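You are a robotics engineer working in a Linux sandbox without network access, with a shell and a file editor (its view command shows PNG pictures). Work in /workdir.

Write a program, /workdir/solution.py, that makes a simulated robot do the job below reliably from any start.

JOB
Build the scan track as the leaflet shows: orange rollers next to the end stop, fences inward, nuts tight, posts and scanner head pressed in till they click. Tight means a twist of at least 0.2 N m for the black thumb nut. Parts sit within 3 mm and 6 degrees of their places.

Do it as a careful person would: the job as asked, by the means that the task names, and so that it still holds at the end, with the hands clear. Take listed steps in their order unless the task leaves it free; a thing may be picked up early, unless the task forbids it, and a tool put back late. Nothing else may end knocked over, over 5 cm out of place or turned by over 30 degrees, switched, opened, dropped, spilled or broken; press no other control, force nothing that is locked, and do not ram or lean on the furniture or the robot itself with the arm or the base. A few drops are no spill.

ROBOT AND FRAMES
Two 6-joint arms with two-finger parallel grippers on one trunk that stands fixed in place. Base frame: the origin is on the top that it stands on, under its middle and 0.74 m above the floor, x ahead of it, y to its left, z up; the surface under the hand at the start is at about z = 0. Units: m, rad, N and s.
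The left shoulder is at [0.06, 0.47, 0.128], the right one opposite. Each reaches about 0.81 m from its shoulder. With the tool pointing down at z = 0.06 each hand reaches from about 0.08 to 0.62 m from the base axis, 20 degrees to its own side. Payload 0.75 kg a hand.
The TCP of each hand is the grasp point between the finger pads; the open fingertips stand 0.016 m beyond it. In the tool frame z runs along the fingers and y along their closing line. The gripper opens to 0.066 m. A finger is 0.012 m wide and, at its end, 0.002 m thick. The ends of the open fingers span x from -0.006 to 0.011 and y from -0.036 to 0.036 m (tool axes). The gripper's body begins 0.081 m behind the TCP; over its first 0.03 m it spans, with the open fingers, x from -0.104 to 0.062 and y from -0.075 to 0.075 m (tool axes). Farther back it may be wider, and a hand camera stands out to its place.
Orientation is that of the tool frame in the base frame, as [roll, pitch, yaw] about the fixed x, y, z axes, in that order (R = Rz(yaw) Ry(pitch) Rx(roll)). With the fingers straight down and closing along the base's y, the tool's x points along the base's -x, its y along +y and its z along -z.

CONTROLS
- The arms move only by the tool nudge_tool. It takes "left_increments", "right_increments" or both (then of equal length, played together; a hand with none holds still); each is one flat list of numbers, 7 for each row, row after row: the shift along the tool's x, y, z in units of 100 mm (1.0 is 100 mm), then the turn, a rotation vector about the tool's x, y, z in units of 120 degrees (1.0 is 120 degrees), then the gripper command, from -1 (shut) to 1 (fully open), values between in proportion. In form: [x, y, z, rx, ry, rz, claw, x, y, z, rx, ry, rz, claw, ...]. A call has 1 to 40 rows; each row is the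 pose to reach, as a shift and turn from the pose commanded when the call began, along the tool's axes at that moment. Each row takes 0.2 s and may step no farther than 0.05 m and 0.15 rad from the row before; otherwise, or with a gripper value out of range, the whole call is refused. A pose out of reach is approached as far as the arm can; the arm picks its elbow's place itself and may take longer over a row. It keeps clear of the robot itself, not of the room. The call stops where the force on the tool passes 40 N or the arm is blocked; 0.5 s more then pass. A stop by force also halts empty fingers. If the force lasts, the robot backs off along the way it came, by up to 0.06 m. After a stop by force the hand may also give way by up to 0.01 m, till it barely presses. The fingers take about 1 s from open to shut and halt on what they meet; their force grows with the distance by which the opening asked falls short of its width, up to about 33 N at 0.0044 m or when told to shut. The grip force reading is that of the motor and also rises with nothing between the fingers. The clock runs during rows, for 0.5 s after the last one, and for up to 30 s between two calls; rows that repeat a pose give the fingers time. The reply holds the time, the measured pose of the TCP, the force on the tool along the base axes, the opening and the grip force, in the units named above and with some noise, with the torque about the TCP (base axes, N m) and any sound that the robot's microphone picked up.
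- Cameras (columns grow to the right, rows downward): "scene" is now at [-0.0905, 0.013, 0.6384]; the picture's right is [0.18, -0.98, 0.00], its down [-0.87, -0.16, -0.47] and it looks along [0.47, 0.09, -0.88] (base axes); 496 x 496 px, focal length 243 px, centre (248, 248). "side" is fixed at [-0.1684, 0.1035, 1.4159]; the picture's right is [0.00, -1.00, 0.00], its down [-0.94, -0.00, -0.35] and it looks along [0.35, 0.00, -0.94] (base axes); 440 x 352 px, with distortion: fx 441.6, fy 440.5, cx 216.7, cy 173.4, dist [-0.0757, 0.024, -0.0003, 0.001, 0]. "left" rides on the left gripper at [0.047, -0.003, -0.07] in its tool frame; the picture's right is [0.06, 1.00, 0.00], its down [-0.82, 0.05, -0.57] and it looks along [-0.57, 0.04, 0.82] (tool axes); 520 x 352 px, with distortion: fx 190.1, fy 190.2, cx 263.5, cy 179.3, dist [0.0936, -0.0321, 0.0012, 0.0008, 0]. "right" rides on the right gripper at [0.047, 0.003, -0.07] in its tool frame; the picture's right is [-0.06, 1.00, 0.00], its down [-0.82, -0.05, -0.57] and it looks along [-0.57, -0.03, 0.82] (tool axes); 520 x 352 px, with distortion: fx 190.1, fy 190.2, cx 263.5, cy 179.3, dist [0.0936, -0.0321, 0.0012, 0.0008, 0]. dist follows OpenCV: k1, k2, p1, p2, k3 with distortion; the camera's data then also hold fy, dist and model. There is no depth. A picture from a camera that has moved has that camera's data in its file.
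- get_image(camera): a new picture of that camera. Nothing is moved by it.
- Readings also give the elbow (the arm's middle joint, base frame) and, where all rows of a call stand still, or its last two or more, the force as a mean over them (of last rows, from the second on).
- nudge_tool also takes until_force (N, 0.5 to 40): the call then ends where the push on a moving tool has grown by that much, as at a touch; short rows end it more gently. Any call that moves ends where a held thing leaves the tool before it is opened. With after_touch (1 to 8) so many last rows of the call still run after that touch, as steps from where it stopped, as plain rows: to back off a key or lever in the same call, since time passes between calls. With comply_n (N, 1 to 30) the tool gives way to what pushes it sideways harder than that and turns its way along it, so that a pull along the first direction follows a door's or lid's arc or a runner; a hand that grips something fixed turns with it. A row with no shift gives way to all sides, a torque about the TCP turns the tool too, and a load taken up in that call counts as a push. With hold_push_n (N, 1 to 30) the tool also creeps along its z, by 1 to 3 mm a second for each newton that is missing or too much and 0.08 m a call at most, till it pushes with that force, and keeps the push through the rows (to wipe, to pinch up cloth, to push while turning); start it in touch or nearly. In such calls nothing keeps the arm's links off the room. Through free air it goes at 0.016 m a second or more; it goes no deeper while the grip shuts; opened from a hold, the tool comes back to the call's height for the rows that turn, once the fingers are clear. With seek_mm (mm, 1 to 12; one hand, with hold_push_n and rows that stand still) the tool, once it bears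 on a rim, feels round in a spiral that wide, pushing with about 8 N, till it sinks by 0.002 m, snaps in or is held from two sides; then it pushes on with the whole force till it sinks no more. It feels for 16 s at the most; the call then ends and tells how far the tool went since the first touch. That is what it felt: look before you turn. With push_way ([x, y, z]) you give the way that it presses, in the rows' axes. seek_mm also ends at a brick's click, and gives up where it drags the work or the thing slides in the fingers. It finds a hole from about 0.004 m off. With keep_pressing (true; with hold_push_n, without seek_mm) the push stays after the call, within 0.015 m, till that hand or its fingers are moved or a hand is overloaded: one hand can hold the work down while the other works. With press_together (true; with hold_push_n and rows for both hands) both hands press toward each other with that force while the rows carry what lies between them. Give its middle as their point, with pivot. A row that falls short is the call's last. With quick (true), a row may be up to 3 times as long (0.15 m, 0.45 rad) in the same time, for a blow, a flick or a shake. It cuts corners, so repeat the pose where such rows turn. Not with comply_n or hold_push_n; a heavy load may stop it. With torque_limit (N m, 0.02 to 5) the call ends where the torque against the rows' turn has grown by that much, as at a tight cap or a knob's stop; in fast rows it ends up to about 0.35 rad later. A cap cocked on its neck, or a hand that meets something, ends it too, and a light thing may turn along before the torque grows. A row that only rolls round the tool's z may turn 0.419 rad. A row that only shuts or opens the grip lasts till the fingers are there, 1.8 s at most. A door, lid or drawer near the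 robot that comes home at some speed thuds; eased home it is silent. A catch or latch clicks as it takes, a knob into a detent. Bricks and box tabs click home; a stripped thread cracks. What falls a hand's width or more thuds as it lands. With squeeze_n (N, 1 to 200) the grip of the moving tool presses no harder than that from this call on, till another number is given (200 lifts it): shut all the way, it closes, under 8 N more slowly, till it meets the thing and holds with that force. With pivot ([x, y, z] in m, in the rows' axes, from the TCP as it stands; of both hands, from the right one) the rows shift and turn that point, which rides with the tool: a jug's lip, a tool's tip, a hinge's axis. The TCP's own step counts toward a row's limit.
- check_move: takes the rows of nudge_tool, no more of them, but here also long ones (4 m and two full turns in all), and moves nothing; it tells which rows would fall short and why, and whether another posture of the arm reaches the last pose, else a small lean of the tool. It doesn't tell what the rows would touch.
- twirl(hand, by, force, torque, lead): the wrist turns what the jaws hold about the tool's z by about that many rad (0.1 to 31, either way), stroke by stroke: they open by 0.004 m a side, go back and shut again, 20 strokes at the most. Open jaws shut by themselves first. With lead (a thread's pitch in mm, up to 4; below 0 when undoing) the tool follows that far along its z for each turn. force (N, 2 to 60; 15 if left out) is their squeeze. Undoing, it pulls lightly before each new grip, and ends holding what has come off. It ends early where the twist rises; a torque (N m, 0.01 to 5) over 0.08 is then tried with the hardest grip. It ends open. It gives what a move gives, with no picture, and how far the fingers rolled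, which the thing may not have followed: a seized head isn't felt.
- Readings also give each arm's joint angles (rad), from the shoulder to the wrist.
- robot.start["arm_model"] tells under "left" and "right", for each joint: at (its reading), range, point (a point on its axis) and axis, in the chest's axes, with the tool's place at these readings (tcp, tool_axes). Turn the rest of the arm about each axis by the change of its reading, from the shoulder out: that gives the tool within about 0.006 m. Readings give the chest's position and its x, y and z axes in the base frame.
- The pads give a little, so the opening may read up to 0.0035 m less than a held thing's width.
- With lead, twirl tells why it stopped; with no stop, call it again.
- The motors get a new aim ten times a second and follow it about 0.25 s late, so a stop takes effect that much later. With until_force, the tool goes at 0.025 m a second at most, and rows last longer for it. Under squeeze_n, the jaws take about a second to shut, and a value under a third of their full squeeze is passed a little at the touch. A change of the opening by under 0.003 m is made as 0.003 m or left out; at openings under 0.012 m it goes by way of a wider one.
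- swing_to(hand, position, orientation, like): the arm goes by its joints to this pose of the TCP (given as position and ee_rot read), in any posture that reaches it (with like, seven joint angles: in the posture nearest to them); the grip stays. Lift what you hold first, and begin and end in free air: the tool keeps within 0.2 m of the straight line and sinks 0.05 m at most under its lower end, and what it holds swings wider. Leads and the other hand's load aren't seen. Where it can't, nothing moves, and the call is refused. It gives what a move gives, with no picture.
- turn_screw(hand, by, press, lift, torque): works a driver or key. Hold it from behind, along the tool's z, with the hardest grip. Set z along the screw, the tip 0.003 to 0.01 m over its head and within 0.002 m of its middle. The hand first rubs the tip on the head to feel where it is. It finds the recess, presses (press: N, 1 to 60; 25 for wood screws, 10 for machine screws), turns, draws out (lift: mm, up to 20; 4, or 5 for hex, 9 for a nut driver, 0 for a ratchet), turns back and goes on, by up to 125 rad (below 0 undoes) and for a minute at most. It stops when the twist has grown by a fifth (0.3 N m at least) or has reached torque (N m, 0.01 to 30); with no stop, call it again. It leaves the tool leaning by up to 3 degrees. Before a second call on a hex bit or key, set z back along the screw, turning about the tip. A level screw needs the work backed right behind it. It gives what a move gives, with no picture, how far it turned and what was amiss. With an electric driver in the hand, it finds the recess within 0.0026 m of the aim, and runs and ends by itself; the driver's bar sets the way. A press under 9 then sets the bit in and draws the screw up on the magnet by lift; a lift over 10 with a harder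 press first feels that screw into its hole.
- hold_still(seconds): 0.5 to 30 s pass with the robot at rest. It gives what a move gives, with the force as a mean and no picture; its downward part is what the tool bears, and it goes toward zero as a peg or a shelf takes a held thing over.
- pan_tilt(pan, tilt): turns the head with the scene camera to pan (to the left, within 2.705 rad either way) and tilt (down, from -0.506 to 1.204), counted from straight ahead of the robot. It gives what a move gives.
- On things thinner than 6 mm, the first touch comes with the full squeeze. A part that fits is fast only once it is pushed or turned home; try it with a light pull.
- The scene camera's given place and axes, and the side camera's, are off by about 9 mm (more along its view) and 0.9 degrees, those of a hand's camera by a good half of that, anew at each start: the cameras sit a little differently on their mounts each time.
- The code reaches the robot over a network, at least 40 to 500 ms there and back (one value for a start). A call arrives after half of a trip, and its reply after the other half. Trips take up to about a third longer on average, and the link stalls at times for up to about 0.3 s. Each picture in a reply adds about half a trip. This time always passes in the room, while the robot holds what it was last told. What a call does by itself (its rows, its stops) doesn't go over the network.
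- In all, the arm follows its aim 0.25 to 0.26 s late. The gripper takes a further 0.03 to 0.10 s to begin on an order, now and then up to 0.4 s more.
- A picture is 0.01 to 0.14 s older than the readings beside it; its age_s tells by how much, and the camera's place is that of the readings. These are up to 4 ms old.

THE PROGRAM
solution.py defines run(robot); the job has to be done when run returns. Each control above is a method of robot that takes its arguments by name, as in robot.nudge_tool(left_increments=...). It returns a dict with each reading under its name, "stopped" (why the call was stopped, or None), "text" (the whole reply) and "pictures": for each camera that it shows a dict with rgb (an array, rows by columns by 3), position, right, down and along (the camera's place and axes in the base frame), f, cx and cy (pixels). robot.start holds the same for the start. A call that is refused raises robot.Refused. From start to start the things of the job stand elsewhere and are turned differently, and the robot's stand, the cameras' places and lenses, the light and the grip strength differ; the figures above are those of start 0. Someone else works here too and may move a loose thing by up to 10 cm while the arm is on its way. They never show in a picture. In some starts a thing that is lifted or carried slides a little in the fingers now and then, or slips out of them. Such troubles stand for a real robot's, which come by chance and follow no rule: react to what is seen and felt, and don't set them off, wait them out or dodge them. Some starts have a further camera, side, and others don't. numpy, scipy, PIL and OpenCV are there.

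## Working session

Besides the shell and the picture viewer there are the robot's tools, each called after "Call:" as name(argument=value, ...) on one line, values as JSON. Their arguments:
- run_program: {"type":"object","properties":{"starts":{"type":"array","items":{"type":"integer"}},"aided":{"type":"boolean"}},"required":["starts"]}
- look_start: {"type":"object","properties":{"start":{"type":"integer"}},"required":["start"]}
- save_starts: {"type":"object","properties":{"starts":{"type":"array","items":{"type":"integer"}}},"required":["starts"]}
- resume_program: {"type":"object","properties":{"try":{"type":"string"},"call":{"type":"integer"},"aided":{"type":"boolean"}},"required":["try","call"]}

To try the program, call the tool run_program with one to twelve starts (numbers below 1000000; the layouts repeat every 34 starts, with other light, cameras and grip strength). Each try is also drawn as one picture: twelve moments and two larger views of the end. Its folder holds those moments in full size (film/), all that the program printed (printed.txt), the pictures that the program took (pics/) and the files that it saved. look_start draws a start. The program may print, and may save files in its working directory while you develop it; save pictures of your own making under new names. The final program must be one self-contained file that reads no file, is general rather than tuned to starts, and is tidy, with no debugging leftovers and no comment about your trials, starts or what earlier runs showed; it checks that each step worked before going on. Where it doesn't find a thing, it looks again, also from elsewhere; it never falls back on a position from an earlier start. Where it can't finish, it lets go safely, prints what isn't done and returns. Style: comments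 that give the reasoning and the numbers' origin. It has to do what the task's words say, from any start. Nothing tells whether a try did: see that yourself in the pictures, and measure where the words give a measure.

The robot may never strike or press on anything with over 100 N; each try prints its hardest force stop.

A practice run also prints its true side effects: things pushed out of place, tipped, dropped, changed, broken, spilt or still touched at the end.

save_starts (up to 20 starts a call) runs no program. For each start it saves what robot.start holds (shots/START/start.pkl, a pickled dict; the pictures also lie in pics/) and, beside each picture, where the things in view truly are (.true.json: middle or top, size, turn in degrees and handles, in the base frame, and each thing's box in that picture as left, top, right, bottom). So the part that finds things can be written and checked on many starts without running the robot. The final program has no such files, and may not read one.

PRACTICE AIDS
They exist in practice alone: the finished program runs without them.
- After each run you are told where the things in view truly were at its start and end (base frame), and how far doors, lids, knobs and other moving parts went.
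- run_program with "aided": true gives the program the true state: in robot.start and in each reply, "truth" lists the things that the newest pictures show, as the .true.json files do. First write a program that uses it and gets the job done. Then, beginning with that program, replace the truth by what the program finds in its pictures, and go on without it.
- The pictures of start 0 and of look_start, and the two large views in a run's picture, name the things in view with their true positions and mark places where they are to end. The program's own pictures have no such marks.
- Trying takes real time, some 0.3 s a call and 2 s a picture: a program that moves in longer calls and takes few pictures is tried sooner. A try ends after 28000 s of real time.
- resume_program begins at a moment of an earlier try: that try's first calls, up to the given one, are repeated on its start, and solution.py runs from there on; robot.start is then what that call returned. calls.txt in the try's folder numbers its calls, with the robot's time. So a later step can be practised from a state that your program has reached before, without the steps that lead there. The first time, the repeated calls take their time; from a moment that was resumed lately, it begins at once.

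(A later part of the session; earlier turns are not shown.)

```bash
cd /workdir && cat src/30_kit.py && cat build.py
```

```text
# ----------------------------------------------------------------------------------- the kit
# All sizes were measured on the parts, by fitting these shapes to calibrated pictures.

SLOTS = -159 + 48 * np.arange(7)        # the rollers' pockets along the frame; +x is the end stop's end
STOP_SLOT, MIDDLE = 169, -15            # the rails and the posts' ears are centred on MIDDLE
WALL_TOP, WALL_LINE, EAR_TOP, EAR_LINE, AXLES = 40, 76, 27, 106, 33
STUDS = lattice((MIDDLE - 120, MIDDLE + 120), (-WALL_LINE, WALL_LINE))
TRAY_PLACES, TRAY_AXLES, STAND_PLACES = 46 * np.arange(-3, 4), 24, (-62, 0, 62)
RAIL_BASE, POST_SHOULDER, BEAM_SOCKET, HEAD_TOP, STAND_TOP = 6, 115, 16, 32, 20
FINGERTIP, NUT_GRASP = 16, 20           # beyond the TCP; and the TCP over a nut's foot, which keeps the tips clear
NUT_ASIDE = 1.5         # the tips' pads end 2 mm to one side of the tool's axis, so a nut is carried a little to the other
HALF_TURNS = turn(Z, [0, np.pi])
ALL_ROUND = turn(Z, np.arange(24) * 15 * DEG)
ROLLER_SEATS = shift(SLOTS, 0, AXLES) @ turn(Z, np.pi / 2)


class Kind:
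    """What all things of one kind share."""

    has_ends = False            # whether a half turn makes a difference
    rests = [np.eye(4)]         # how it can lie on the table; the first is the way that it is best set down
    alike = np.eye(4)[None]     # turns that leave it the same
    reversals = alike           # and turns that leave it much the same to look at
    most_turned = np.pi         # how far it may be turned from the base's axes
    easy_tilt = 20 * DEG        # a tilt of the tool that does little harm at its seat
    off_middle = 0.0            # how far toward the camera's side it is best held, so that one end shows
    skews = []                  # turns (degrees about its axes) that the closing fingers may give it
    shelves = None, []          # a kind of carrier, and places on it to set the part down at
    table_cost = 0.0            # what it costs to set it down on the table
    probes = np.zeros((1, 3))   # points that tell whether it sits in its seat
    pressed, proud = None, 0.0  # how it is pressed home, if it is, and how high it may stand till then
    slides = np.zeros((0, 3))   # shifts along its length, which its long edges do not tell
    least_found = 0.12          # scores below which it counts as not found, or not measured
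    least_fit = 0.25
    least_colour = 0.4          # asked of a new find; less of steel, which mirrors, and of the duller colours

    def __init__(self, name, **traits):
        self.name, self.shape, self.patches = name, Shape(), []
        vars(self).update(traits)

    def paint(self, colour, weight, *axes):
        """Points that show a colour, or with a negative weight, points around it that do not."""
        self.patches.append((colour, weight, lattice(*axes) if len(axes) == 3 else axes[0]))

    def overlap(self, pose, others):
        """Whether the origins of other poses lie within this one's outline, seen from above."""
        corners = np.array([middle + side * (half + radius + 5) for middle, half, radius in self.shape.blocks for side in (1, -1)])
        offset = (others[..., :3, 3] - pose[:3, 3]) * [1, 1, 0] @ pose[:3, :3]
        return ((offset > corners.min(0)) & (offset < corners.max(0))).all(-1)


def circle(radius, height, count=12):
    angles = np.arange(count) * 2 * np.pi / count
    return np.c_[radius * np.cos(angles), radius * np.sin(angles), np.full(count, height)]


def grasps(places, tilts, depth=0.0, yaw=0.0):
    """Tool poses in a part's frame: over each place, tilted about the closing line, held off by depth."""
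    return np.array([shift(*place) @ turn(Z, yaw) @ turn(Y, tilt * DEG) @ DOWN @ shift(z=-depth)
                     for place in places for tilt in tilts])


def pressing(name, height, edges, width, spare):
    """A push with the fingers' ends from this height. Tilted either way, they bear with one of these edges (tool x)."""
    tilts = np.arange(-30, 31, 5)
    kind = Kind(name, alike=ALL_ROUND, width=width, spare=spare)
    kind.grasps = shift(z=height) @ turn(Y, tilts * DEG) @ DOWN @ shift(-np.interp(tilts, (-10, 10), edges), 0, -FINGERTIP)
    return kind


def make_frame():
    kind = Kind("frame", has_ends=True, rests=[shift(z=5)], least_found=0.2, least_fit=0.3)      # on 5 mm feet
    shape, low, top = kind.shape, 1.5, WALL_TOP
    for x in (-185, 185):
        shape.line((x, -88, low), (x, 88, low))
    shape.block((-185, -88, 0), (185, 88, 2))
    for side in (1, -1):
        inner, line, outer = 64 * side, WALL_LINE * side, 88 * side
        shape.solid(lattice((-185, 185), (line, outer), (0, top)))
        shape.block((-185, inner, 0), (185, outer, top))
        shape.line((-185, outer, low), (-185, outer, top), (185, outer, top), (185, outer, low), (-185, outer, low))
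        for x in (-185, 185):
            shape.line((x, outer, top), (x, inner, top), (x, inner, low))
        last, last_lip = -185, -185
        for x, half, bottom in [(x, 4.4, 29) for x in SLOTS] + [(STOP_SLOT, 3.5, 3)]:
            lip = half + 2      # each pocket's mouth has a 2 mm chamfer
            tooth = ((last, 0), (last, top - 2), (last_lip, top), (x - lip, top), (x - half, top - 2), (x - half, 0))
            shape.solid([(u, y, z) for y in (inner, line) for u, z in tooth])
            shape.solid(lattice((x - half, x + half), (inner, line), (0, bottom)))
            shape.line((last_lip, inner, top), (x - lip, inner, top), (x - lip, line, top), (x + lip, line, top), (x + lip, inner, top))
            shape.line((x - half, line, top - 2), (x - half, inner, top - 2), (x - half, inner, bottom),
                       (x + half, inner, bottom), (x + half, inner, top - 2), (x + half, line, top - 2))
            last, last_lip = x + half, x + lip
        shape.solid(lattice((last_lip, 185), (inner, line), (0, top)))
        shape.line((last_lip, inner, top), (185, inner, top))
        shape.box((MIDDLE - 16, outer, low), (MIDDLE + 16, 122 * side, EAR_TOP))
        shape.ring((MIDDLE, EAR_LINE * side, EAR_TOP), 5)
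    for x, y in STUDS:
        shape.rod((x, y, top), 3, 14)
    kind.paint("blue", 1, spread(-175, 175, 35), (-80, -40, 0, 40, 80), [2])
    kind.paint("blue", -0.5, (-205, 205), spread(-60, 60, 30), [0])
    return kind


def make_roller(colour):
    """Its axis is x."""
    kind = Kind(colour + " roller", rests=[shift(z=14)], width=28, spare=9, first_touch=11)
    kind.shape.rod((-60, 0, 0), 14, 120, X)
    kind.shape.rod((-74.5, 0, 0), 3.8, 149, X)
    kind.paint(colour, 1, spread(-54, 54, 12), (-7, 0, 7), [0])
    if colour == "steel":
        kind.paint("orange", -1, spread(-54, 54, 12), [0], [0])
        kind.least_colour = 0.15
    kind.alike = (HALF_TURNS[:, None] @ turn(X, np.arange(-40, 41, 5) * DEG)).reshape(-1, 4, 4)
    kind.grasps = grasps(lattice((-25, -12, 0, 15, 28), [0], [0]), range(-30, 31, 5), depth=6)
    kind.off_middle, kind.probes = 15, lattice((-70, 70), [0], [0])
    kind.shelves, kind.table_cost = ("frame", ROLLER_SEATS), 15.0       # on the table it might roll away
    return kind


def make_stop():
    kind = Kind("end stop", alike=HALF_TURNS, width=20, spare=14, first_touch=38, slides=lattice([0], range(-60, 61, 5), [0]))
    kind.shape.box((-10, -62, 0), (10, 62, 66), radius=1.8)
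    for side in (1, -1):
        kind.shape.box((-3, 62 * side, 2.5), (3, 74.5 * side, 37.5))
    kind.paint("red", 1, (-7, 7), spread(-56, 56, 16), spread(6, 62, 14))
    kind.grasps = grasps(lattice([0], (-35, -15, 0, 15, 35), [56]), range(-40, 41, 5), yaw=np.pi / 2)
    kind.off_middle, kind.probes = 15, lattice([0], (-68, 68), [38])
    kind.skews = [(0, roll, yaw) for roll in (-10, 0, 10) for yaw in range(-45, 46, 15)]
    return kind


def make_rail():
    """Its length is x; the fence stands on the +y edge and is what the fingers hold."""
    kind = Kind("rail", has_ends=True, width=6, spare=16, first_touch=15, least_fit=0.2, slides=lattice(range(-100, 101, 5), [0], [0]))
    shape = kind.shape
    shape.box((-165, -12, 0), (165, 12, RAIL_BASE))
    for x in (-120, 120):
        shape.ring((x, 0, RAIL_BASE), 4.7)
    fence = ((-85, RAIL_BASE), (-70, 30), (70, 30), (85, RAIL_BASE))
    for y in (6, 12):
        shape.line(*[(x, y, z) for x, z in fence])
    for x, z in fence:
        shape.line((x, 6, z), (x, 12, z))
    shape.solid([(x, y, z) for x, z in fence for y in (6, 12)])
    shape.block((-80, 6, 0), (80, 12, 30))
    kind.paint("yellow", 0.6, spread(-158, 158, 20), (-7, 7), [3])
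    kind.paint("yellow", 0.4, spread(-65, 65, 13), [9], (15, 26))
    one_way = grasps(lattice((-55, -35, -15, 15, 35, 55), [9], [26]), range(-35, 36, 5))
    kind.grasps = np.r_[one_way, one_way @ turn(Z, np.pi)]
    kind.off_middle, kind.probes = 35, lattice((-120, 120), [0], [0])
    kind.skews = [(roll, 0, 0) for roll in range(-20, 21, 5)]
    on_rollers = shift(MIDDLE - 8, [-20, 0, 20], AXLES + 14)[:, None] @ HALF_TURNS
    kind.shelves = "frame", on_rollers.reshape(-1, 4, 4)
    return kind


def make_nut():
    kind = Kind("nut", alike=ALL_ROUND, easy_tilt=1.1 * DEG, width=25.5, spare=12, first_touch=8.5)
    kind.shape.rod((0, 0, 2.5), 13, 9.5)    # twelve-sided; its hub lies hidden below
    kind.shape.block((-6, -6, 0), (6, 6, 3))
    kind.shape.ring((0, 0, 12), 4.3)
    kind.paint("black", 1, np.r_[circle(8, 11), circle(8, 5)])
    kind.paint("black", -1, circle(26, 6))
    kind.grasps = grasps([(0, 0, NUT_GRASP)], (-25, -20, -15, -10, -4, 0, 4, 10)) @ shift(x=-NUT_ASIDE)
    return kind


def make_post():
    """Its origin is where it bears on the stand or the ear; a peg lies below, the beam's pin on top."""
    kind = Kind("post", alike=ALL_ROUND, table_cost=10.0, width=16, spare=18, first_touch=16, slides=lattice([0], [0], range(-40, 41, 5)))
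    kind.shape.rod((0, 0, 0), 8, POST_SHOULDER)
    kind.shape.rod((0, 0, POST_SHOULDER), 5, 14.5, rims=())
    kind.shape.ring((0, 0, POST_SHOULDER + 16), 3.5)        # the pin's end is chamfered
    kind.shape.rod((0, 0, -14), 4.8, 14, rims=(0,))
    kind.paint("steel", 1, [0], [0], spread(5, 110, 8))
    kind.least_colour = 0
    # One that lies on the table is taken with the very tips.
    kind.grasps = np.r_[grasps([(0, 0, 85)], range(-60, 61, 5)), grasps([(0, 0, 75)], (-90, -60, -50, -40, 40, 50, 60, 90), depth=13)]
    kind.probes, kind.rests = lattice([0], [0], (0, 60)), [shift(z=8) @ turn(Y, np.pi / 2), shift(z=15.3)]
    kind.shelves, kind.proud = ("stand", shift(0, STAND_PLACES[::2], STAND_TOP)), 2.5
    # The smooth post slides through the fingers at about 20 N. Shut on the pin, they bear on its shoulder.
    kind.pressed = pressing("post", POST_SHOULDER + 5, (3, 0), width=9.6, spare=16)
    return kind


def make_beam():
    kind = Kind("beam", alike=HALF_TURNS, width=32, spare=14, first_touch=16, least_colour=0.15,
                slides=lattice(range(-80, 81, 5), [0], [0]))
    kind.shape.box((-122, -16, 0), (122, 16, 12))
    kind.shape.rod((0, 0, 12), 15.5, BEAM_SOCKET - 12)
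    kind.shape.ring((0, 0, BEAM_SOCKET), 10.2)
    for x in (-EAR_LINE, EAR_LINE):
        kind.shape.ring((x, 0, 12), 6)
    kind.paint("black", 1, np.r_[spread(-116, -24, 13), spread(24, 116, 13)], (-10, 10), [6])
    kind.paint("black", -1, spread(-130, 130, 26), (-30, 30), [5])
    kind.grasps = grasps(lattice(range(-60, 61, 20), [0], [18]), range(-40, 41, 5))
    kind.probes = lattice((-EAR_LINE, EAR_LINE), [0], [0])
    return kind


def make_head():
    """Its origin is where it bears on the stand or the socket; its spigot lies below."""
    kind = Kind("scanner head", alike=ALL_ROUND, table_cost=3.0, width=42, spare=14, first_touch=16, least_found=0.2, least_colour=0.25)
    kind.shape.rod((0, 0, 0), 21, HEAD_TOP - 4.5)
    kind.shape.block((-17, -17, 0), (17, 17, HEAD_TOP), 10)         # its top is rounded
    kind.shape.ring((0, 0, HEAD_TOP), 9)
    kind.shape.rod((0, 0, -14.5), 9.5, 14.5)
    kind.paint("cream", 0.6, np.r_[circle(14, 10), circle(14, 27)])
    kind.paint("cream", -0.3, np.r_[circle(40, 16, 8), [(0, 0, 60)]])
    kind.paint("green", 0.4, circle(3, HEAD_TOP, 6))
    kind.paint("black", 0.3, circle(5, -8, 6))
    kind.paint("black", -0.3, circle(5, HEAD_TOP + 4, 6))
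    kind.reversals = np.array([np.eye(4), shift(z=HEAD_TOP - 4.5) @ turn(Y, np.pi)])
    kind.grasps = grasps([(0, 0, 18)], np.r_[-180:-60:10, -60:60:5, 60:180:10], depth=6)
    kind.rests = [shift(z=21) @ turn(Y, np.pi / 2), shift(z=15), shift(z=HEAD_TOP) @ turn(Y, np.pi)]
    kind.shelves, kind.proud = ("stand", [shift(z=STAND_TOP)]), 6.0
    kind.pressed = pressing("scanner head", HEAD_TOP + 2, (8, -1), width=0, spare=26)      # open, to either side of its lamp
    return kind


def make_tray(filled):
    """The rollers' tray; its length is x. It is looked for with its rollers in it."""
    kind = Kind("tray", least_colour=0.15, slides=lattice(range(-50, 51, 4), [0], [0]))
    for side in (1, -1):
        kind.shape.box((-152, 64 * side, 0), (152, 74 * side, 27))
    kind.shape.box((-152, -64, 0), (152, 64, 4))
    kind.paint("wood", 0.7, spread(-146, 146, 15), (-70, 70), [22])
    kind.paint("wood", 0.3, (-148, 148), (-70, 70), (8, 22))
    kind.paint("wood", -0.4, (-166, 166), (-70, 70), [14])
    kind.paint("table", -0.6, spread(-140, 140, 23), (-50, 0, 50), [15])
    for x in TRAY_PLACES if filled else ():
        kind.shape.rod((x, -60, TRAY_AXLES), 14, 120, Y)
        kind.paint("orange", 0.15, (x - 10, x, x + 10), (-45, 0, 45), [TRAY_AXLES])      # whichever two are
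    return kind


def make_stand(filled):
    """The stand of the posts and the scanner head; its length is y. It is looked for with them in it."""
    kind = Kind("stand", least_colour=0.15)
    kind.shape.box((-22, -80, 0), (22, 80, STAND_TOP))
    for y in STAND_PLACES[::2]:
        kind.shape.ring((0, y, STAND_TOP), 5.8)
    kind.paint("wood", 0.7, (-17, 17), (-74, -48, -36, 36, 48, 74), [12])
    kind.paint("wood", -0.7, (-55, 55), spread(-80, 80, 40), [10])
    if filled:
        kind.shape.rod((0, 0, STAND_TOP), 21, HEAD_TOP - 4.5)
        kind.shape.ring((0, 0, STAND_TOP + HEAD_TOP), 9)
        for y in STAND_PLACES[::2]:
            kind.shape.rod((0, y, STAND_TOP), 8, POST_SHOULDER, rims=())
        kind.paint("green", 0.3, circle(3, STAND_TOP + 30, 6))
    return kind


def make_leaflet():
    """An A3 sheet that leans back by 30 degrees; z runs up the sheet and +x into its prop."""
    kind = Kind("leaflet", rests=[turn(Y, 30.5 * DEG)], most_turned=0.7, least_found=0.1)
    kind.shape.line((0, -210, 0), (0, -210, 297), (0, 210, 297), (0, 210, 0), (0, -210, 0))
    for z in (95, 181, 266):
        kind.shape.line((0, -202, z), (0, 202, z))
    for y in (-101, 0, 101):
        kind.shape.line((0, y, 95), (0, y, 266))
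    kind.shape.block((0, -210, 0), (100, 210, 297))
    # The frame as drawn in the first step, bare paper around it, and the red end in three later views.
    kind.paint("blue", 0.5, np.array([(0, y, 216 + 0.25 * (y - 150) + z) for y in range(120, 181, 15) for z in (-8, 8)]))
    kind.paint("blue", -0.5, [0], (120, 150, 180), (176, 280))
    kind.paint("red", 0.5, np.array([(0, -185, 218), (0, -187, 226), (0, -16, 34), (0, -8, 26), (0, -170, 35), (0, -170, 55)]))
    return kind


FRAME, STEEL, ORANGE, STOP = make_frame(), make_roller("steel"), make_roller("orange"), make_stop()
RAIL, NUT, POST, BEAM, HEAD = make_rail(), make_nut(), make_post(), make_beam(), make_head()
TRAY, FULL_TRAY, STAND, FULL_STAND = make_tray(False), make_tray(True), make_stand(False), make_stand(True)
LEAFLET = make_leaflet()

# The leaflet's steps in its order: each kind, what carries it, and its seats there. A rail's fence faces inward.
STEPS = ((STEEL, FRAME, ROLLER_SEATS[:5]), (ORANGE, FRAME, ROLLER_SEATS[5:]), (STOP, FRAME, [shift(STOP_SLOT, 0, 2)]),
         (RAIL, FRAME, shift(MIDDLE, [-WALL_LINE, WALL_LINE], WALL_TOP) @ HALF_TURNS),
         (NUT, FRAME, shift(*STUDS.T, WALL_TOP + RAIL_BASE)), (POST, FRAME, shift(MIDDLE, [-EAR_LINE, EAR_LINE], EAR_TOP)),
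         (BEAM, FRAME, [shift(MIDDLE, 0, EAR_TOP + POST_SHOULDER) @ turn(Z, np.pi / 2)]),
         (HEAD, BEAM, [shift(z=BEAM_SOCKET + 2.5)]))

# A finger's cross-sections, from pictures at several openings: z, x from and to, and thickness.
FINGER = np.array([(FINGERTIP, -2, 9.5, 2), (-12, -9, 15, 12), (-40, -17, 21.5, 23), (-48, -20, 28, 25),
                   (-61, -23, 26, 25), (-68, -23, 22, 25)])


def finger_solids(gap):
    return [np.array([(x, side * (gap / 2 + y), z) for z, low, high, thickness in pair
                      for x in (low, high) for y in (max(0, -0.07 * z), thickness)])
            for side in (1, -1) for pair in zip(FINGER[:-1], FINGER[1:])]
#!/usr/bin/env python3
"""build.py [final | extra dev files...]: concatenates src/[0-8]*.py (+ dev hooks) into solution.py"""
import sys,glob
parts=sorted(glob.glob('/workdir/src/[0-8]*.py'))
if sys.argv[1:]!=['final']: parts+=['/workdir/src/90_dev.py']+sys.argv[1:]
text=''.join(open(p).read() for p in parts)
compile(text,'solution.py','exec')
open('/workdir/solution.py','w').write(text)
print(len(text.splitlines()),'lines')
```

```bash
cd /workdir && cat src/60_job.py
```

```text
# ----------------------------------------------------------------------------------- the job

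HARDEST_PUSH = 34.0     # N; a push fit takes up to 25, and a call stops at 40
TIGHT = 0.36            # N m: the 0.2 asked for, 0.08 that a free nut reads, and as much again to spare
NUT_TRAVEL, NUT_PITCH = 8.4, 1.25       # from where a nut rests on its stud down to the rail; per turn
# Where a blocked part is tried next: on a sunflower spiral. Its chamfers catch it from about 2 mm off.
PECKS = [(0, 0)] + [0.85 * np.sqrt(k) * np.array([np.cos(2.4 * k), np.sin(2.4 * k)]) for k in range(17)]


def sits(part, place):
    """A part that is caught on an edge stands 10 mm or more too high there; pictures tell heights to 2 mm."""
    kind = part.kind
    misses = apply(part.pose, kind.probes) - apply(place.pose @ kind.alike, kind.probes)
    misses = misses[norm(misses).max(1).argmin()]
    log('  misfit %.1f %.1f' % (norm(misses[:, :2]).max(), misses[:, Z].max()))
    return norm(misses[:, :2]).max() < 4.5 and misses[:, Z].max() < 5.5 + kind.proud


def height_left(part):
    """How far a part that stands in its seat still has to go down."""
    if part.kind is NUT:
        return max(NUT_TRAVEL - NUT_PITCH * part.rolled / (2 * np.pi), 0.5)
    return np.clip(part.pose[Z, 3] - part.seat.pose[Z, 3], 0, part.kind.proud + 1)


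class Job:
    def __init__(self, robot):
        self.bench = Bench(robot)
        self.seats = []         # those still to fill, in the leaflet's order
        self.trying = None      # the part, the arm and the tool poses of the move under way

    # Looking

    def see(self, picture, part, near, wide, starts, slides=()):
        """Measure a part near its known pose, or if need be more widely around some starts; False if it does not show."""
        kind, others = part.kind, self.bench.others(part)
        fit = measure(picture, kind, part.pose, near, others)
        if fit.support.min() < 0.4:
            # A wide search always finds some edges, so what it finds has to be clearly better.
            other = max((measure(picture, kind, pose, wide, others, slides) for pose in starts), key=lambda each: each.worth)
            if other.support.mean() > fit.support.mean() + 0.05 and other.score > kind.least_fit + 0.08:
                fit = other
        if fit.score < kind.least_fit:
            return False
        part.update(fit.pose)
        return True

    def see_carrier(self, picture, carrier):
        """Measuring what a part rests on, or is to, takes out what error the arm has in this posture."""
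        if not carrier or carrier.kind is TRAY:     # the tray's notched walls are only roughly modelled
            return
        self.see_carrier(picture, carrier.carrier)
        deviations = STEADY if carrier.kind is FRAME else carrier.doubt
        fit = measure(picture, carrier.kind, carrier.pose, doubt(carrier.pose, *deviations), self.bench.others(carrier))
        if fit.score > carrier.kind.least_fit:
            carrier.update(fit.pose)
        elif fit.points > 80 and fit.support.mean() < 0.26 and not carrier.carrier:
            self.bench.lose(carrier)
            raise Trouble(f"the {carrier.kind.name} is not where it was")

    def see_lying(self, arm, part):
        picture = self.bench.picture(arm.hand)
        self.see_carrier(picture, part.carrier)
        before = part.pose
        seen = self.see(picture, part, doubt(before, *part.doubt), doubt(before, *ASKEW),
                        before @ part.kind.reversals, part.kind.slides)
        if part.carrier and part.carrier.kind is TRAY:      # a roller tells best where the tray and the others are
            pose = part.pose
            part.carrier.update(shift(*(pose - before)[:2, 3]) @ part.carrier.pose)
            part.update(pose)
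        if part.seat:       # then its carrier tells best where it is
            part.update(part.seat.pose @ shift(z=height_left(part)))
        elif not seen:
            self.bench.lose(part)
            raise Trouble(f"the {part.kind.name} is not where it was")

    def see_held(self, arm, part, carrier):
        """Measure a part in the fingers, which fix it well only along their closing line: it may slide and swivel."""
        if not arm.grips(part.kind.width):
            raise Trouble(f"the {part.kind.name} has left the fingers")
        picture = self.bench.picture(arm.hand)
        self.see_carrier(picture, carrier)
        axes = np.kron(np.eye(2), part.local[:3, :3].T)
        axes[:3, 3:] = part.local[:3, :3].T @ np.cross(part.local[:3, 3], np.eye(3))
        deviations = np.array([(2, 0.8, 2, 1, 3, 0.8), (7, 1.5, 7, 2.5, 12, 2.5)]) * np.repeat([1, DEG], 3)
        near, wide = (axes @ np.diag(each ** 2) @ axes.T for each in deviations)
        slid, swivelled = raised(part.pose, [0, -12, -24]), arm.pose @ turn(Y, np.array([-30, -15, 15, 30]) * DEG) @ part.local
        return self.see(picture, part, near, wide, np.r_[slid, swivelled])

    # Picking and placing

    def reach_for(self, part, choose):
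        """Bring the open fingers around a part by the move that choose() plans, looking at it twice on the way."""
        for _ in range(4):
            move = choose()
            if not move:
                if not part.seat:       # look for it anew
                    part.out_of_reach.append(part.pose)
                    self.bench.lose(part)
                raise Trouble(f"no hand can reach the {part.kind.name} as needed")
            log('PLAN', part.kind.name, move.arm.hand, 'cost %.1f' % move.cost, 'final', move.goal in self.seats, show(part.pose @ move.pick), move.goal and show(move.goal.pose @ move.drop))
            arm, planned = move.arm, part.pose @ move.pick
            self.trying = part, move.arm, [planned] + ([move.goal.pose @ move.drop] if move.goal else [])
            arm.opening = OPEN
            self.bench.travel(arm, arm.solve(planned @ shift(z=-STAND_OFF))[0])
            self.see_lying(arm, part)
            change = step_between(planned, part.pose @ move.pick)
            if norm(change[:3]) > 12 or norm(change[3:]) > 6 * DEG:
                continue
            arm.settle(part.pose @ move.pick @ shift(z=-36), within=2.5, tries=2)
            self.see_lying(arm, part)
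            if apart(planned, part.pose @ move.pick) > 15:
                arm.glide(arm.pose @ shift(z=-24))
                continue
            arm.opening = move.opening
            for back in (24, 10, 0):
                miss = arm.settle(part.pose @ move.pick @ shift(z=-back), within=1.5, tries=2)
                if norm(miss) > 3.5:
                    miss = arm.settle(part.pose @ move.pick @ shift(z=-back), within=2.5, tries=3)
                log('  pick', back, miss, arm.force)
                if arm.stopped or norm(miss) > 7:
                    raise Trouble(f"the fingers do not get around the {part.kind.name}")
            return move
        raise Trouble(f"the {part.kind.name} does not stay put")

    def pick(self, part, move):
        arm, kind = move.arm, part.kind
        arm.set_fingers(0)
        log('  closed', '%.1f' % arm.gap, arm.reply[arm.hand + '_finger_force'], show6(step_between(part.pose @ move.pick, arm.pose)), arm.force)
        if not arm.grips(kind.width):
            raise Trouble(f"the fingers missed the {kind.name}")
        part.origin, part.handled = Part(kind, part.pose, part.carrier), True
        part.put(arm.pose @ invert(move.grasp), arm)
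        if not arm.glide(raised(arm.pose, lift_from(kind, part.origin.carrier)), learn=False):
            raise Trouble(f"the {kind.name} could not be lifted: {arm.stopped}")
        log('  lifted', '%.1f' % arm.gap, arm.force)

    def lower(self, part, arm, tool, touch):
        """Lower a part in steps short enough to press only lightly on what it meets; gives how it lies from its goal."""
        probes = apply(part.local, part.kind.probes)
        for height in [touch + 9] + list(np.arange(touch + 4, -12, -4.0)):
            if height > touch:
                arm.settle(raised(tool, height), probes, within=1.0, tries=1 if height > touch + 4 else 3)
            else:
                arm.glide(raised(tool, height), learn=False)
            if not arm.grips(part.kind.width):
                raise Trouble(f"the {part.kind.name} has left the fingers")
            miss = ((arm.pose - tool) @ part.local)[:3, 3]
            log('  down %.1f' % height, miss, arm.force)
            if arm.stopped or arm.force[Z] > CONTACT + 3 * (miss[Z] > 3) or (height <= touch and miss[Z] - height > 8):
                break
        return miss

    def insert(self, part, arm, goal):
        """Lower a held part into its goal, anew and a little aside while it is blocked; True if it is held fast there."""
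        kind, unseen = part.kind, 0
        touch = kind.first_touch if goal.carrier else 0
        for offset in PECKS:
            unseen += not self.see_held(arm, part, goal.carrier)
            if unseen > 2:
                raise Trouble(f"the {kind.name} is not seen in the fingers")
            tools = goal.pose @ kind.alike @ invert(part.local)
            tool = shift(*offset) @ tools[norm(step_between(arm.pose, tools)[:, 3:]).argmin()]
            miss = self.lower(part, arm, tool, touch)
            if self.clicked(part) or (not goal.carrier and miss[Z] < 6):
                return self.clicked(part)
            low = arm.pose
            if goal.carrier and kind is NUT:        # it only comes to rest on its stud
                if norm(miss[:2]) < 2 and miss[Z] < touch + 3 and self.start_thread(part, arm):
                    return True
            elif miss[Z] < (touch + kind.proud) / 2:
                self.see_held(arm, part, goal.carrier)
                # What is to be pressed in needs only to have entered its hole.
                if part.pose[Z, 3] < goal.pose[Z, 3] + touch - 6 if kind.pressed else sits(part, goal):
                    return False
            if goal.carrier and goal.carrier.kind is BEAM and self.wedged(arm, goal.carrier):
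                return True
            if not arm.glide(raised(arm.pose, max(touch + 12 - miss[Z] - (arm.pose - low)[Z, 3], 5)), learn=False):
                raise Trouble(f"the {kind.name} could not be lifted again: {arm.stopped}")
            arm.fix_aim()
        raise Trouble(f"the {kind.name} does not go into its place")

    def wedged(self, arm, carrier):
        """Whether a light carrier comes along when the hand rises by less than its pins' 16 mm; if so it is put back."""
        low, halfway = arm.pose, raised(carrier.pose, 4)
        arm.glide(raised(low, 10), learn=False)
        fit = measure(self.bench.picture(arm.hand), carrier.kind, halfway, doubt(halfway, *LIFTED), self.bench.others(carrier))
        log('  wedged?', '%.1f of %.1f' % (fit.pose[Z, 3] - carrier.pose[Z, 3], arm.pose[Z, 3] - low[Z, 3]))
        if fit.score < carrier.kind.least_fit or fit.pose[Z, 3] < halfway[Z, 3]:
            return False
        for height in (4, 0, -4):
            arm.glide(raised(low, height), learn=False)
        return True

    def withdraw(self, arm):
        arm.retreat(arm.pose @ shift(z=-30))
        arm.opening = OPEN
        arm.retreat(arm.pose @ shift(z=30 - STAND_OFF))

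    def deliver(self, part, move):
        """Carry a held part to the move's goal and leave it there."""
        arm, goal, kind = move.arm, move.goal, part.kind
        self.bench.travel(arm, arm.solve(raised(goal.pose @ move.drop, lift_from(kind, goal.carrier)))[0])
        fast = self.insert(part, arm, goal)
        arm.relax()
        arm.set_fingers(kind.width + kind.spare)
        part.put(goal.pose, goal.carrier)
        part.doubt = JUST_SEEN
        if goal in self.seats:
            part.update(raised(goal.pose, NUT_TRAVEL if kind is NUT else kind.proud))
            part.seat = goal if fast or self.clicked(part) else None        # else a picture has to show it
        self.withdraw(arm)

    def fit(self, part, seat):
        """Bring a part to its seat, by way of another place if no one grasp will do."""
        for _ in range(3):
            move = self.reach_for(part, lambda: plan(self.bench, part, seat))
            self.pick(part, move)
            self.deliver(part, move)
            if not part.seat:
                self.see_lying(move.arm, part)
                part.seat = seat if move.goal is seat and sits(part, seat) else None
            if part.seat:
                log('RESULT', part.kind.name, show6(step_between(seat.pose, part.pose)))
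                return
        raise Trouble(f"the {part.kind.name} does not sit in its seat")

    # Fastening

    def start_thread(self, part, arm):
        """Give the nut its first turn; True if a light pull then shows that the stud holds it."""
        first = arm.joints[5]
        arm.press(4 - arm.force[Z])
        arm.roll(free_roll(self.bench.obstacles(), arm, arm.joints)[1], torque_limit=0.25)
        part.rolled, start = arm.joints[5] - first, arm.pose
        log('  first turn %.2f' % part.rolled, arm.force, '%.2f' % arm.twist)
        for height in (3, 6, 9):
            arm.glide(raised(start, height), learn=False)
            log('  pull', height, '%.1f' % (arm.pose[Z, 3] - start[Z, 3]), arm.force)
            if arm.pose[Z, 3] > start[Z, 3] + 3:
                arm.glide(raised(start, 10), learn=False)
                arm.roll(first)
                return False
            if arm.force[Z] < -CONTACT - 1:
                break
        return True

    def screw_down(self, part, arm, hold):
        """Turn a nut in long strokes till the twist rises, then in small steps till it is tight."""
        first, last = free_roll(self.bench.obstacles(), arm, arm.joints)
        for _ in range(int(60 / (last - first)) + 4):
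            arm.fix_aim()
            arm.roll(first)
            joints = arm.solve(part.seat.pose @ shift(z=height_left(part)) @ hold)[0]
            tool = arm.tool(np.r_[joints[:5], first])
            miss = arm.settle(tool, within=1.2, tries=3)
            if norm(miss) > 3.5 and not arm.stopped:
                miss = arm.settle(tool, within=2.5, tries=3)
            if norm(miss) > 5 or arm.stopped:
                raise Trouble("the hand does not come to rest around a nut")
            arm.set_fingers(NUT.width)
            arm.set_fingers(0)
            log('  regrip', miss, '%.1f' % arm.gap, arm.force)
            if not arm.grips(NUT.width):
                raise Trouble("the fingers missed a nut on its stud")
            # A stop takes effect a quarter of a second late, so near the rail the strokes slow down.
            # They then also leave the wrist room to tighten.
            end, step = (last, 0.41) if height_left(part) > 2.2 else (last - 0.15 * (last - first), 0.15)
            free = arm.roll(end, step, torque_limit=0.2)
            part.rolled += arm.joints[5] - first
            log('  stroke %.1f' % part.rolled, free, '%.2f' % arm.twist, '%.1f' % arm.gap, arm.force)
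            if not free:
                arm.relax()     # after a stop the arm hangs on the nut
                # Before it has come most of the way, a nut that will not turn is not on the rail.
                if self.tighten(arm, last) and height_left(part) < 0.4 * NUT_TRAVEL:
                    return
            arm.set_fingers(NUT.width + NUT.spare)
        raise Trouble("a nut does not come tight")

    def tighten(self, arm, last):
        """On the rail, a nut takes 1.15 N m more for each rad, so a step adds 0.06. False if the fingers slip first."""
        twists, start = [0] * 5, arm.pose
        while len(twists) < 25 and arm.aim[5] < last + 0.1 and arm.roll(arm.aim[5] + 0.05):
            twists.append(arm.twist)
            log('  tighten %.3f %.2f' % (arm.joints[5], arm.twist), '%.1f' % arm.gap, '%.1f' % apart(arm.pose, start))
            # The reading's noise is 0.025, so it takes two readings, or more of them a little lower.
            if np.mean(twists[-2:]) > TIGHT or np.mean(twists[-5:]) > TIGHT - 0.04:
                return True
            if not arm.grips(NUT.width) or apart(arm.pose, start) > 4:
                break
        return False

    def press_home(self, part, arm):
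        """Push a part that stands in its seat, harder and harder, until it clicks."""
        start = arm.pose
        if part.kind.pressed.width:
            arm.set_fingers(0)
            if not arm.grips(part.kind.pressed.width):
                raise Trouble(f"the fingers missed the {part.kind.name}'s pin")
        arm.glide(raised(start, -3), learn=False)
        for _ in range(20):
            slid = arm.pose[:3, 3] - start[:3, 3]
            log('  press', slid, arm.force, '%.1f' % arm.gap)
            slipped = norm(slid[:2]) > 6 or slid[Z] < -13
            if self.clicked(part) or arm.force[Z] > HARDEST_PUSH or slipped or not arm.press(4, -0.6 * slid[:2]):
                break

    def clicked(self, part):
        return bool(part.kind.pressed) and any(arm.clicks for arm in self.bench.arms)

    def fasten(self, part):
        move = self.reach_for(part, lambda: plan_fastening(self.bench, part))
        if part.kind is NUT:
            self.screw_down(part, move.arm, move.pick @ shift(x=NUT_ASIDE))
        else:
            self.press_home(part, move.arm)
        move.arm.relax()
        move.arm.set_fingers(move.opening)
        self.withdraw(move.arm)
        if part.kind.pressed and not self.clicked(part):
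            raise Trouble(f"the {part.kind.name} did not click")

    # The whole, and what to do when a step fails

    def set_down(self, part, arm):
        spoilt = []
        while len(spoilt) < 3 and arm.grips(part.kind.width):
            arm.retreat(raised(arm.pose, 20))
            move = plan_set_down(self.bench, part, arm, spoilt)
            if not move:
                break
            log('SET DOWN', part.kind.name, 'cost %.1f' % move.cost, show(move.goal.pose))
            try:
                return self.deliver(part, move)
            except Trouble as trouble:
                log('TROUBLE setting down', trouble)
                spoilt.append(move.goal)
                if part.carrier is not arm:
                    return

    def clear_hands(self):
        """After a trouble, leave both hands empty, open and clear of the work."""
        for arm in self.bench.arms:
            part = self.bench.held_by(arm)
            if part:
                self.set_down(part, arm)
            if part and part.carrier is arm:
                # With no place to be had, it is lowered onto whatever lies below, and then looked for.
                while arm.grips(part.kind.width) and arm.force[Z] < CONTACT + 3 and arm.pose[Z, 3] > FINGERTIP + 4:
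                    if not arm.glide(raised(arm.pose, -5), learn=False):
                        break
                self.bench.lose(part)
            if arm.opening < OPEN:
                arm.relax()
                arm.set_fingers(max(arm.opening, arm.gap + 12))
                self.withdraw(arm)

    def attempt(self, action, *arguments):
        for count in itertools.count(1):
            try:
                self.clear_hands()
                return action(*arguments)
            except Trouble as trouble:
                log('TROUBLE', trouble)
                if count == 7:
                    raise
                print(f"{trouble}; trying again")
            if self.trying:
                part, arm, tools = self.trying
                part.failures += [(arm, tool) for tool in tools]
            self.trying = None

    def fill(self, seat):
        search(self.bench)
        parts = self.bench.of_kind(seat.kind)
        part = next((part for part in parts if part.seat is seat), None)
        if not part:
            loose = [part for part in parts if not part.seat]
            moves = [plan(self.bench, part, seat) for part in loose]
            part = loose[np.argmin([move.cost if move else np.inf for move in moves])]
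            self.fit(part, seat)
        if part.kind is NUT or (part.kind.pressed and not self.clicked(part)):
            self.fasten(part)
        part.put(seat.pose, seat.carrier)
        self.trying = None

    def prepare(self):
        calibrate(self.bench)
        search(self.bench)
        for kind, base, poses in STEPS:
            carrier = self.bench.of_kind(base)[0]
            seats = [Part(kind, carrier.pose @ pose, carrier) for pose in poses]
            # The seats far from the parts come first, while the hand can still lean in over the near ones.
            self.seats += sorted(seats, key=lambda seat: -apart(seat.pose, self.bench.of_kind(kind)[0].pose))

    def build(self):
        while self.seats:
            checkpoint(self, self.seats[0].kind.name)
            for arm in self.bench.arms:
                arm.clicks = 0
            self.attempt(self.fill, self.seats[0])
            self.seats.pop(0)

    def stand_clear(self):
        for arm in self.bench.arms:
            self.bench.park(arm)


def run(robot):
    job = Job(robot)
    try:
        job.attempt(job.prepare)
        job.build()
        print("the scan track is built")
    except Trouble as trouble:
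        print(f"stopped: {trouble}. Not done:", ", ".join(seat.kind.name for seat in job.seats) or "all steps")
    try:
        job.attempt(job.stand_clear)
    except Trouble as trouble:
        print(f"the hands are not clear: {trouble}")
```

```bash
cd /workdir && cat src/45_plan.py && cat dev/t_plan.py && grep -n "NUT_GRASP\|kind.grasps = grasps(\[(0, 0, NUT" src_024/30_kit.py
```

```text
# ---------------------------------------------------------------------------------- planning

STAND_OFF = 60          # the hand looks from this far behind its grasp
HOVER = 18              # and carries a part to this height over its first touch
RELAY_COST = 10         # what setting a part down on the way is worth, in the costs below
UNCHECKED = 1.5         # the cost put on a grasp whose clearance is not yet known


def lift_from(kind, carrier):
    """How far a part must go straight up from a carrier, or from the table, to be free."""
    return HOVER + (kind.first_touch if carrier else 5)


class Site:
    """What it costs one arm to hold a part at some poses: by pose, by grasp, and by way of applying the grasp.

    The ways are the turns that leave the part alike. Where it is picked off the table, they also
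    include askew ones: the closing fingers then turn the part into line.
    """

    def __init__(self, bench, arm, part, poses, lift, wanted=slice(None), askew=False, seat=False, kind=None):
        kind = self.kind = kind or part.kind
        easy_tilt, self.screwing = kind.easy_tilt if seat else Kind.easy_tilt, seat and kind is NUT
        self.arm, self.obstacles, self.poses = arm, bench.obstacles(part), np.reshape(poses, (-1, 4, 4))
        skews = np.array([(0, 0, 0)] + (kind.skews if askew else []))
        pivots = shift(*(kind.grasps @ shift(z=4))[:, :3, 3].T)[:, None]
        holds = pivots @ from_step(np.c_[0 * skews, skews * DEG]) @ invert(pivots) @ kind.grasps[:, None]
        self.holds = (kind.alike[:, None] @ holds[:, None]).reshape(len(kind.grasps), -1, 4, 4)
        self.skews = np.tile(skews, (len(kind.alike), 1))
        tools = self.poses[:, None, None] @ self.holds[wanted]
        joints, allowed = arm.solve(np.array([tools, raised(tools, lift), tools @ shift(z=-STAND_OFF)]))
        # Upright tools, bent elbows and wrists with room to roll are best. Costs of 1 are slight.
        costs = ((np.arccos(np.clip(-tools[..., 2, 2], -1, 1)) / easy_tilt) ** 2
                 + (np.maximum(0.85 - joints[..., 2].min(0), 0) / 0.2) ** 2
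                 + (np.maximum(np.abs(joints[0, ..., 5]) - 2, 0) / 0.6) ** 2
                 + ((self.skews / [10, 10, 18]) ** 2).sum(1) + self.skews.any(1))
        self.costs = np.full((len(self.poses),) + self.holds.shape[:2], np.inf)
        self.costs[:, wanted] = np.where(allowed.all(0), costs + UNCHECKED, np.inf)
        for failed in [tool for failed_arm, tool in part.failures if failed_arm is arm]:
            self.costs[:, wanted] += 2 * (apart(tools, failed) < 40) * (np.abs(tools - failed)[..., :3, :3].max((-1, -2)) < 0.35)
        # A part that was measured a little below the table has the table there.
        self.outline = shape_balls(part.kind.shape, np.eye(4))
        self.least, self.checked = self.costs.min(2), np.zeros(self.costs.shape, bool)

    def usable(self):
        return np.isfinite(self.least).any(0)

    def best(self, place, grasp):
        """The index of the best way, the tool's pose on the part, and the opening that clears the part."""
        index = place % len(self.poses), grasp, self.costs[place % len(self.poses), grasp].argmin()
        opening = self.kind.width + self.kind.spare + 0.7 * abs(self.skews[index[2], Z])
        return index, self.holds[index[1:]], min(opening, OPEN)

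    def check(self, place, grasp):
        """Add the cost of being near other things, which is slow to reckon. True if it was known already."""
        index, hold, opening = self.best(place, grasp)
        if self.checked[index]:
            return True
        joints, _ = self.arm.solve(self.poses[index[0]] @ hold @ shift(z=np.array([0, -12, -30, -STAND_OFF])))
        centres, radii = arm_balls(self.arm, joints, np.unique(np.r_[hand_balls(opening), hand_balls(self.kind.width)], axis=0))
        room = self.obstacles.clearance(centres, radii, table=False).min()
        table = min(0, (apply(self.poses[index[0]], self.outline[:, :3])[:, 2] - self.outline[:, 3]).min())
        blocked = min(room, (centres[..., 2] - radii).min() - table, self.arm.own_room(joints).min() - 6) < 1
        # The hand's body and the forearm are less exactly known than the fingers.
        room = min(room, self.obstacles.clearance(centres[:, radii > 0], radii[radii > 0]).min() / 2)
        self.costs[index] += np.inf if blocked else (max(7 - room, 0) / 2.2) ** 2 - UNCHECKED
        if self.screwing and not blocked:       # the shorter the strokes, the more of them it takes
            self.costs[index] += 12 / (free_roll(self.obstacles, self.arm, joints[0])[1] - joints[0, 5] + 0.2)
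        self.checked[index], self.least[index[:2]] = True, self.costs[index[:2]].min()
        return False


class Move:
    """One arm's way to carry a part to a goal: the grasp, and the tool's pose on the part at both ends."""

    def __init__(self, cost, start, end, place, grasp):
        self.cost, self.arm, self.grasp, self.place = cost, start.arm, start.kind.grasps[grasp], place
        _, self.pick, self.opening = start.best(place, grasp)
        self.drop, self.goal = end.best(place, grasp)[1], None


def cheapest(part, *stages, extra=0.0):
    """The first move of the best plan. Each stage lists a pair of sites for each arm; stages share a place."""
    kind = stages[0][0][0].kind
    camera_side = kind.grasps[:, :2, X] / norm(kind.grasps[:, :2, X])[:, None]
    liking = (((kind.grasps[:, :2, 3] * camera_side).sum(1) - kind.off_middle) / 30) ** 2
    body_room = Obstacles([(part.kind.shape, np.eye(4))]).clearance(apply(kind.grasps, HAND_BALLS[:, :3]), HAND_BALLS[:, 3], table=False)
    liking[body_room < 4] = np.inf
    while True:
        totals = [np.array([start.least + end.least + liking for start, end in stage]) for stage in stages]
        sums = extra + sum(total.min((0, 2)) for total in totals)
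        place = sums.argmin()
        if sums[place] == np.inf:
            return None
        choices = [np.unravel_index(total[:, place].argmin(), total[:, place].shape) for total in totals]
        if all([site.check(place, grasp) for stage, (arm, grasp) in zip(stages, choices) for site in stage[arm]]):
            return Move(sums[place], *stages[0][choices[0][0]], place, choices[0][1])


def shelves(bench, part):
    """Free places to set a part down at, the best first: their poses, costs and carriers."""
    kind, places = part.kind, []
    outline = shape_balls(kind.shape, np.eye(4))
    outline = outline[::1 + len(outline) // 60]

    def room(poses, *left_out):
        return bench.obstacles(part, *left_out).clearance(apply(poses, outline[:, :3]), outline[:, 3], table=False)

    for carrier in bench.parts:
        if carrier.kind.name == kind.shelves[0]:
            poses = carrier.pose @ kind.shelves[1]
            places += [(pose, 1.0, carrier) for pose in poses[room(poses, carrier) > -1.5]]
    x, y, yaw = bench.random.permutation(lattice(range(150, 520, 25), range(-275, 276, 25), np.arange(12) * 30 * DEG)).T
    poses = shift(x, y) @ turn(Z, yaw) @ kind.rests[0]
    places += [(pose, kind.table_cost + (max(35 - gap, 0) / 15) ** 2, None) for pose, gap in zip(poses, room(poses)) if gap > 10]
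    return sorted(places, key=lambda place: place[1])[:400]


def plan(bench, part, seat):
    """The next move that brings a part to its seat: straight there, or to a place from which it goes on."""
    lift = lift_from(part.kind, seat.carrier)
    starts = [Site(bench, arm, part, part.pose, lift_from(part.kind, part.carrier), askew=not part.carrier) for arm in bench.arms]
    ends = [Site(bench, arm, part, seat.pose, lift, seat=True) for arm in bench.arms]
    move = cheapest(part, list(zip(starts, ends)))
    if move:
        move.goal = seat
    places = shelves(bench, part) if not move or move.cost > RELAY_COST else []
    if places and any(start.usable().any() for start in starts):
        poses, costs, carriers = zip(*places)
        middles = [Site(bench, arm, part, poses, lift, start.usable() | end.usable())
                   for arm, start, end in zip(bench.arms, starts, ends)]
        relay = cheapest(part, list(zip(starts, middles)), list(zip(middles, ends)), extra=RELAY_COST + np.array(costs))
        if relay and (not move or relay.cost < move.cost):
            move = relay
            move.goal = Part(part.kind, poses[relay.place], carriers[relay.place])
    return move


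def plan_fastening(bench, part):
    """The hand and grasp to press a seated part home with, or to tighten it."""
    sites = [Site(bench, arm, part, part.pose, 0, seat=True, kind=part.kind.pressed) for arm in bench.arms]
    return cheapest(part, list(zip(sites, sites)))


def plan_set_down(bench, part, arm, spoilt):
    """Where to put a part down as it lies in the fingers: where it came from, or else on a free place."""
    held = copy.copy(part.kind)
    held.grasps = invert(part.local)[None]
    places = [(part.origin.pose, 0.0, part.origin.carrier)] + shelves(bench, part)
    poses, costs, carriers = zip(*places)
    site = Site(bench, arm, part, poses, lift_from(part.kind, True), kind=held)
    costs = np.add(costs, [apart(pose, part.pose) / 100 + 100 * any(apart(pose, each.pose) < 20 for each in spoilt) for pose in poses])
    move = cheapest(part, [(site, site)], extra=costs)
    if move:
        move.goal = Part(part.kind, poses[move.place], carriers[move.place])
    return move
from h import *
def tilt(T): return np.degrees(np.arccos(-T[2,2]))
for s in map(int,sys.argv[1:]):
    b=true_bench(s); out=[]; t0=time.time()
    for kind,base,poses in STEPS:
        F=b.of_kind(base)[0]; seats=[Part(kind,F.pose@p,F) for p in poses]
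        if kind.name[:3] not in os.environ.get('K',kind.name):
            for p,S in zip(b.of_kind(kind),seats): p.put(S.pose,F)
            continue
        loose=[p for p in b.of_kind(kind)]; o=[]
        for seat in sorted(seats,key=lambda S:-apart(S.pose,loose[0].pose)):
            ms=[(plan(b,p,seat),p) for p in loose]; ms=[m for m in ms if m[0]]
            if not ms: o.append('FAIL'); loose.pop().put(seat.pose,F); continue
            m,p=min(ms,key=lambda m:m[0].cost); txt=''
            for _ in range(4):
                a=m.arm; txt+='%s%.0f'%(a.hand[0].upper(),m.cost)+('(%.0f,%.0f)'%(tilt(p.pose@m.pick),tilt(m.goal.pose@m.drop)) if m.cost>8 else '')+('~' if m.opening>kind.width+kind.spare or kind is RAIL and abs(m.pick[2,1])>.05 else '')
                try:
                    st='a'; a.joints=a.parking.copy(); a.gap=a.opening=66; j=a.solve(p.pose@m.pick@shift(z=-STAND_OFF))[0]; b.route(a,j)
                    st='b'; a.joints=a.solve(raised(p.pose@m.pick,lift_from(kind,p.carrier)))[0]; a.gap=a.opening=kind.width; p.origin=Part(kind,p.pose,p.carrier); p.carrier=a; p.local=invert(m.grasp)
                    j=a.solve(raised(m.goal.pose@m.drop,lift_from(kind,m.goal.carrier)))[0]; b.route(a,j); a.joints=j
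                    if os.environ.get('D') and not plan_set_down(b,p,a,[]): txt+='NODOWN'
                except Trouble: txt+='NOWAY'+st
                p.put(m.goal.pose,m.goal.carrier)
                if m.goal is seat:
                    if kind is NUT or kind.pressed:
                        f=plan_fastening(b,p); txt+='!%s%.0f/%.0f'%(f.arm.hand[0].upper(),f.cost,tilt(p.pose@f.pick)) if f else '!FAIL'
                    break
                txt+='>' if m.goal.carrier else '>t>'; m=plan(b,p,seat)
                if not m: txt+='FAIL'; break
            o.append(txt); loose.remove(p)
        out.append(kind.name[:3]+' '+' '.join(o))
    print(s,' | '.join(out),'%.0fs'%(time.time()-t0),flush=True)
12:FINGERTIP, NUT_GRASP = 16, 20           # beyond the TCP; and the TCP over a nut's foot, which keeps the tips clear
165:    kind.grasps = grasps([(0, 0, NUT_GRASP)], (-30, -20, -10, -4, 0, 4, 10, 20, 30))
```

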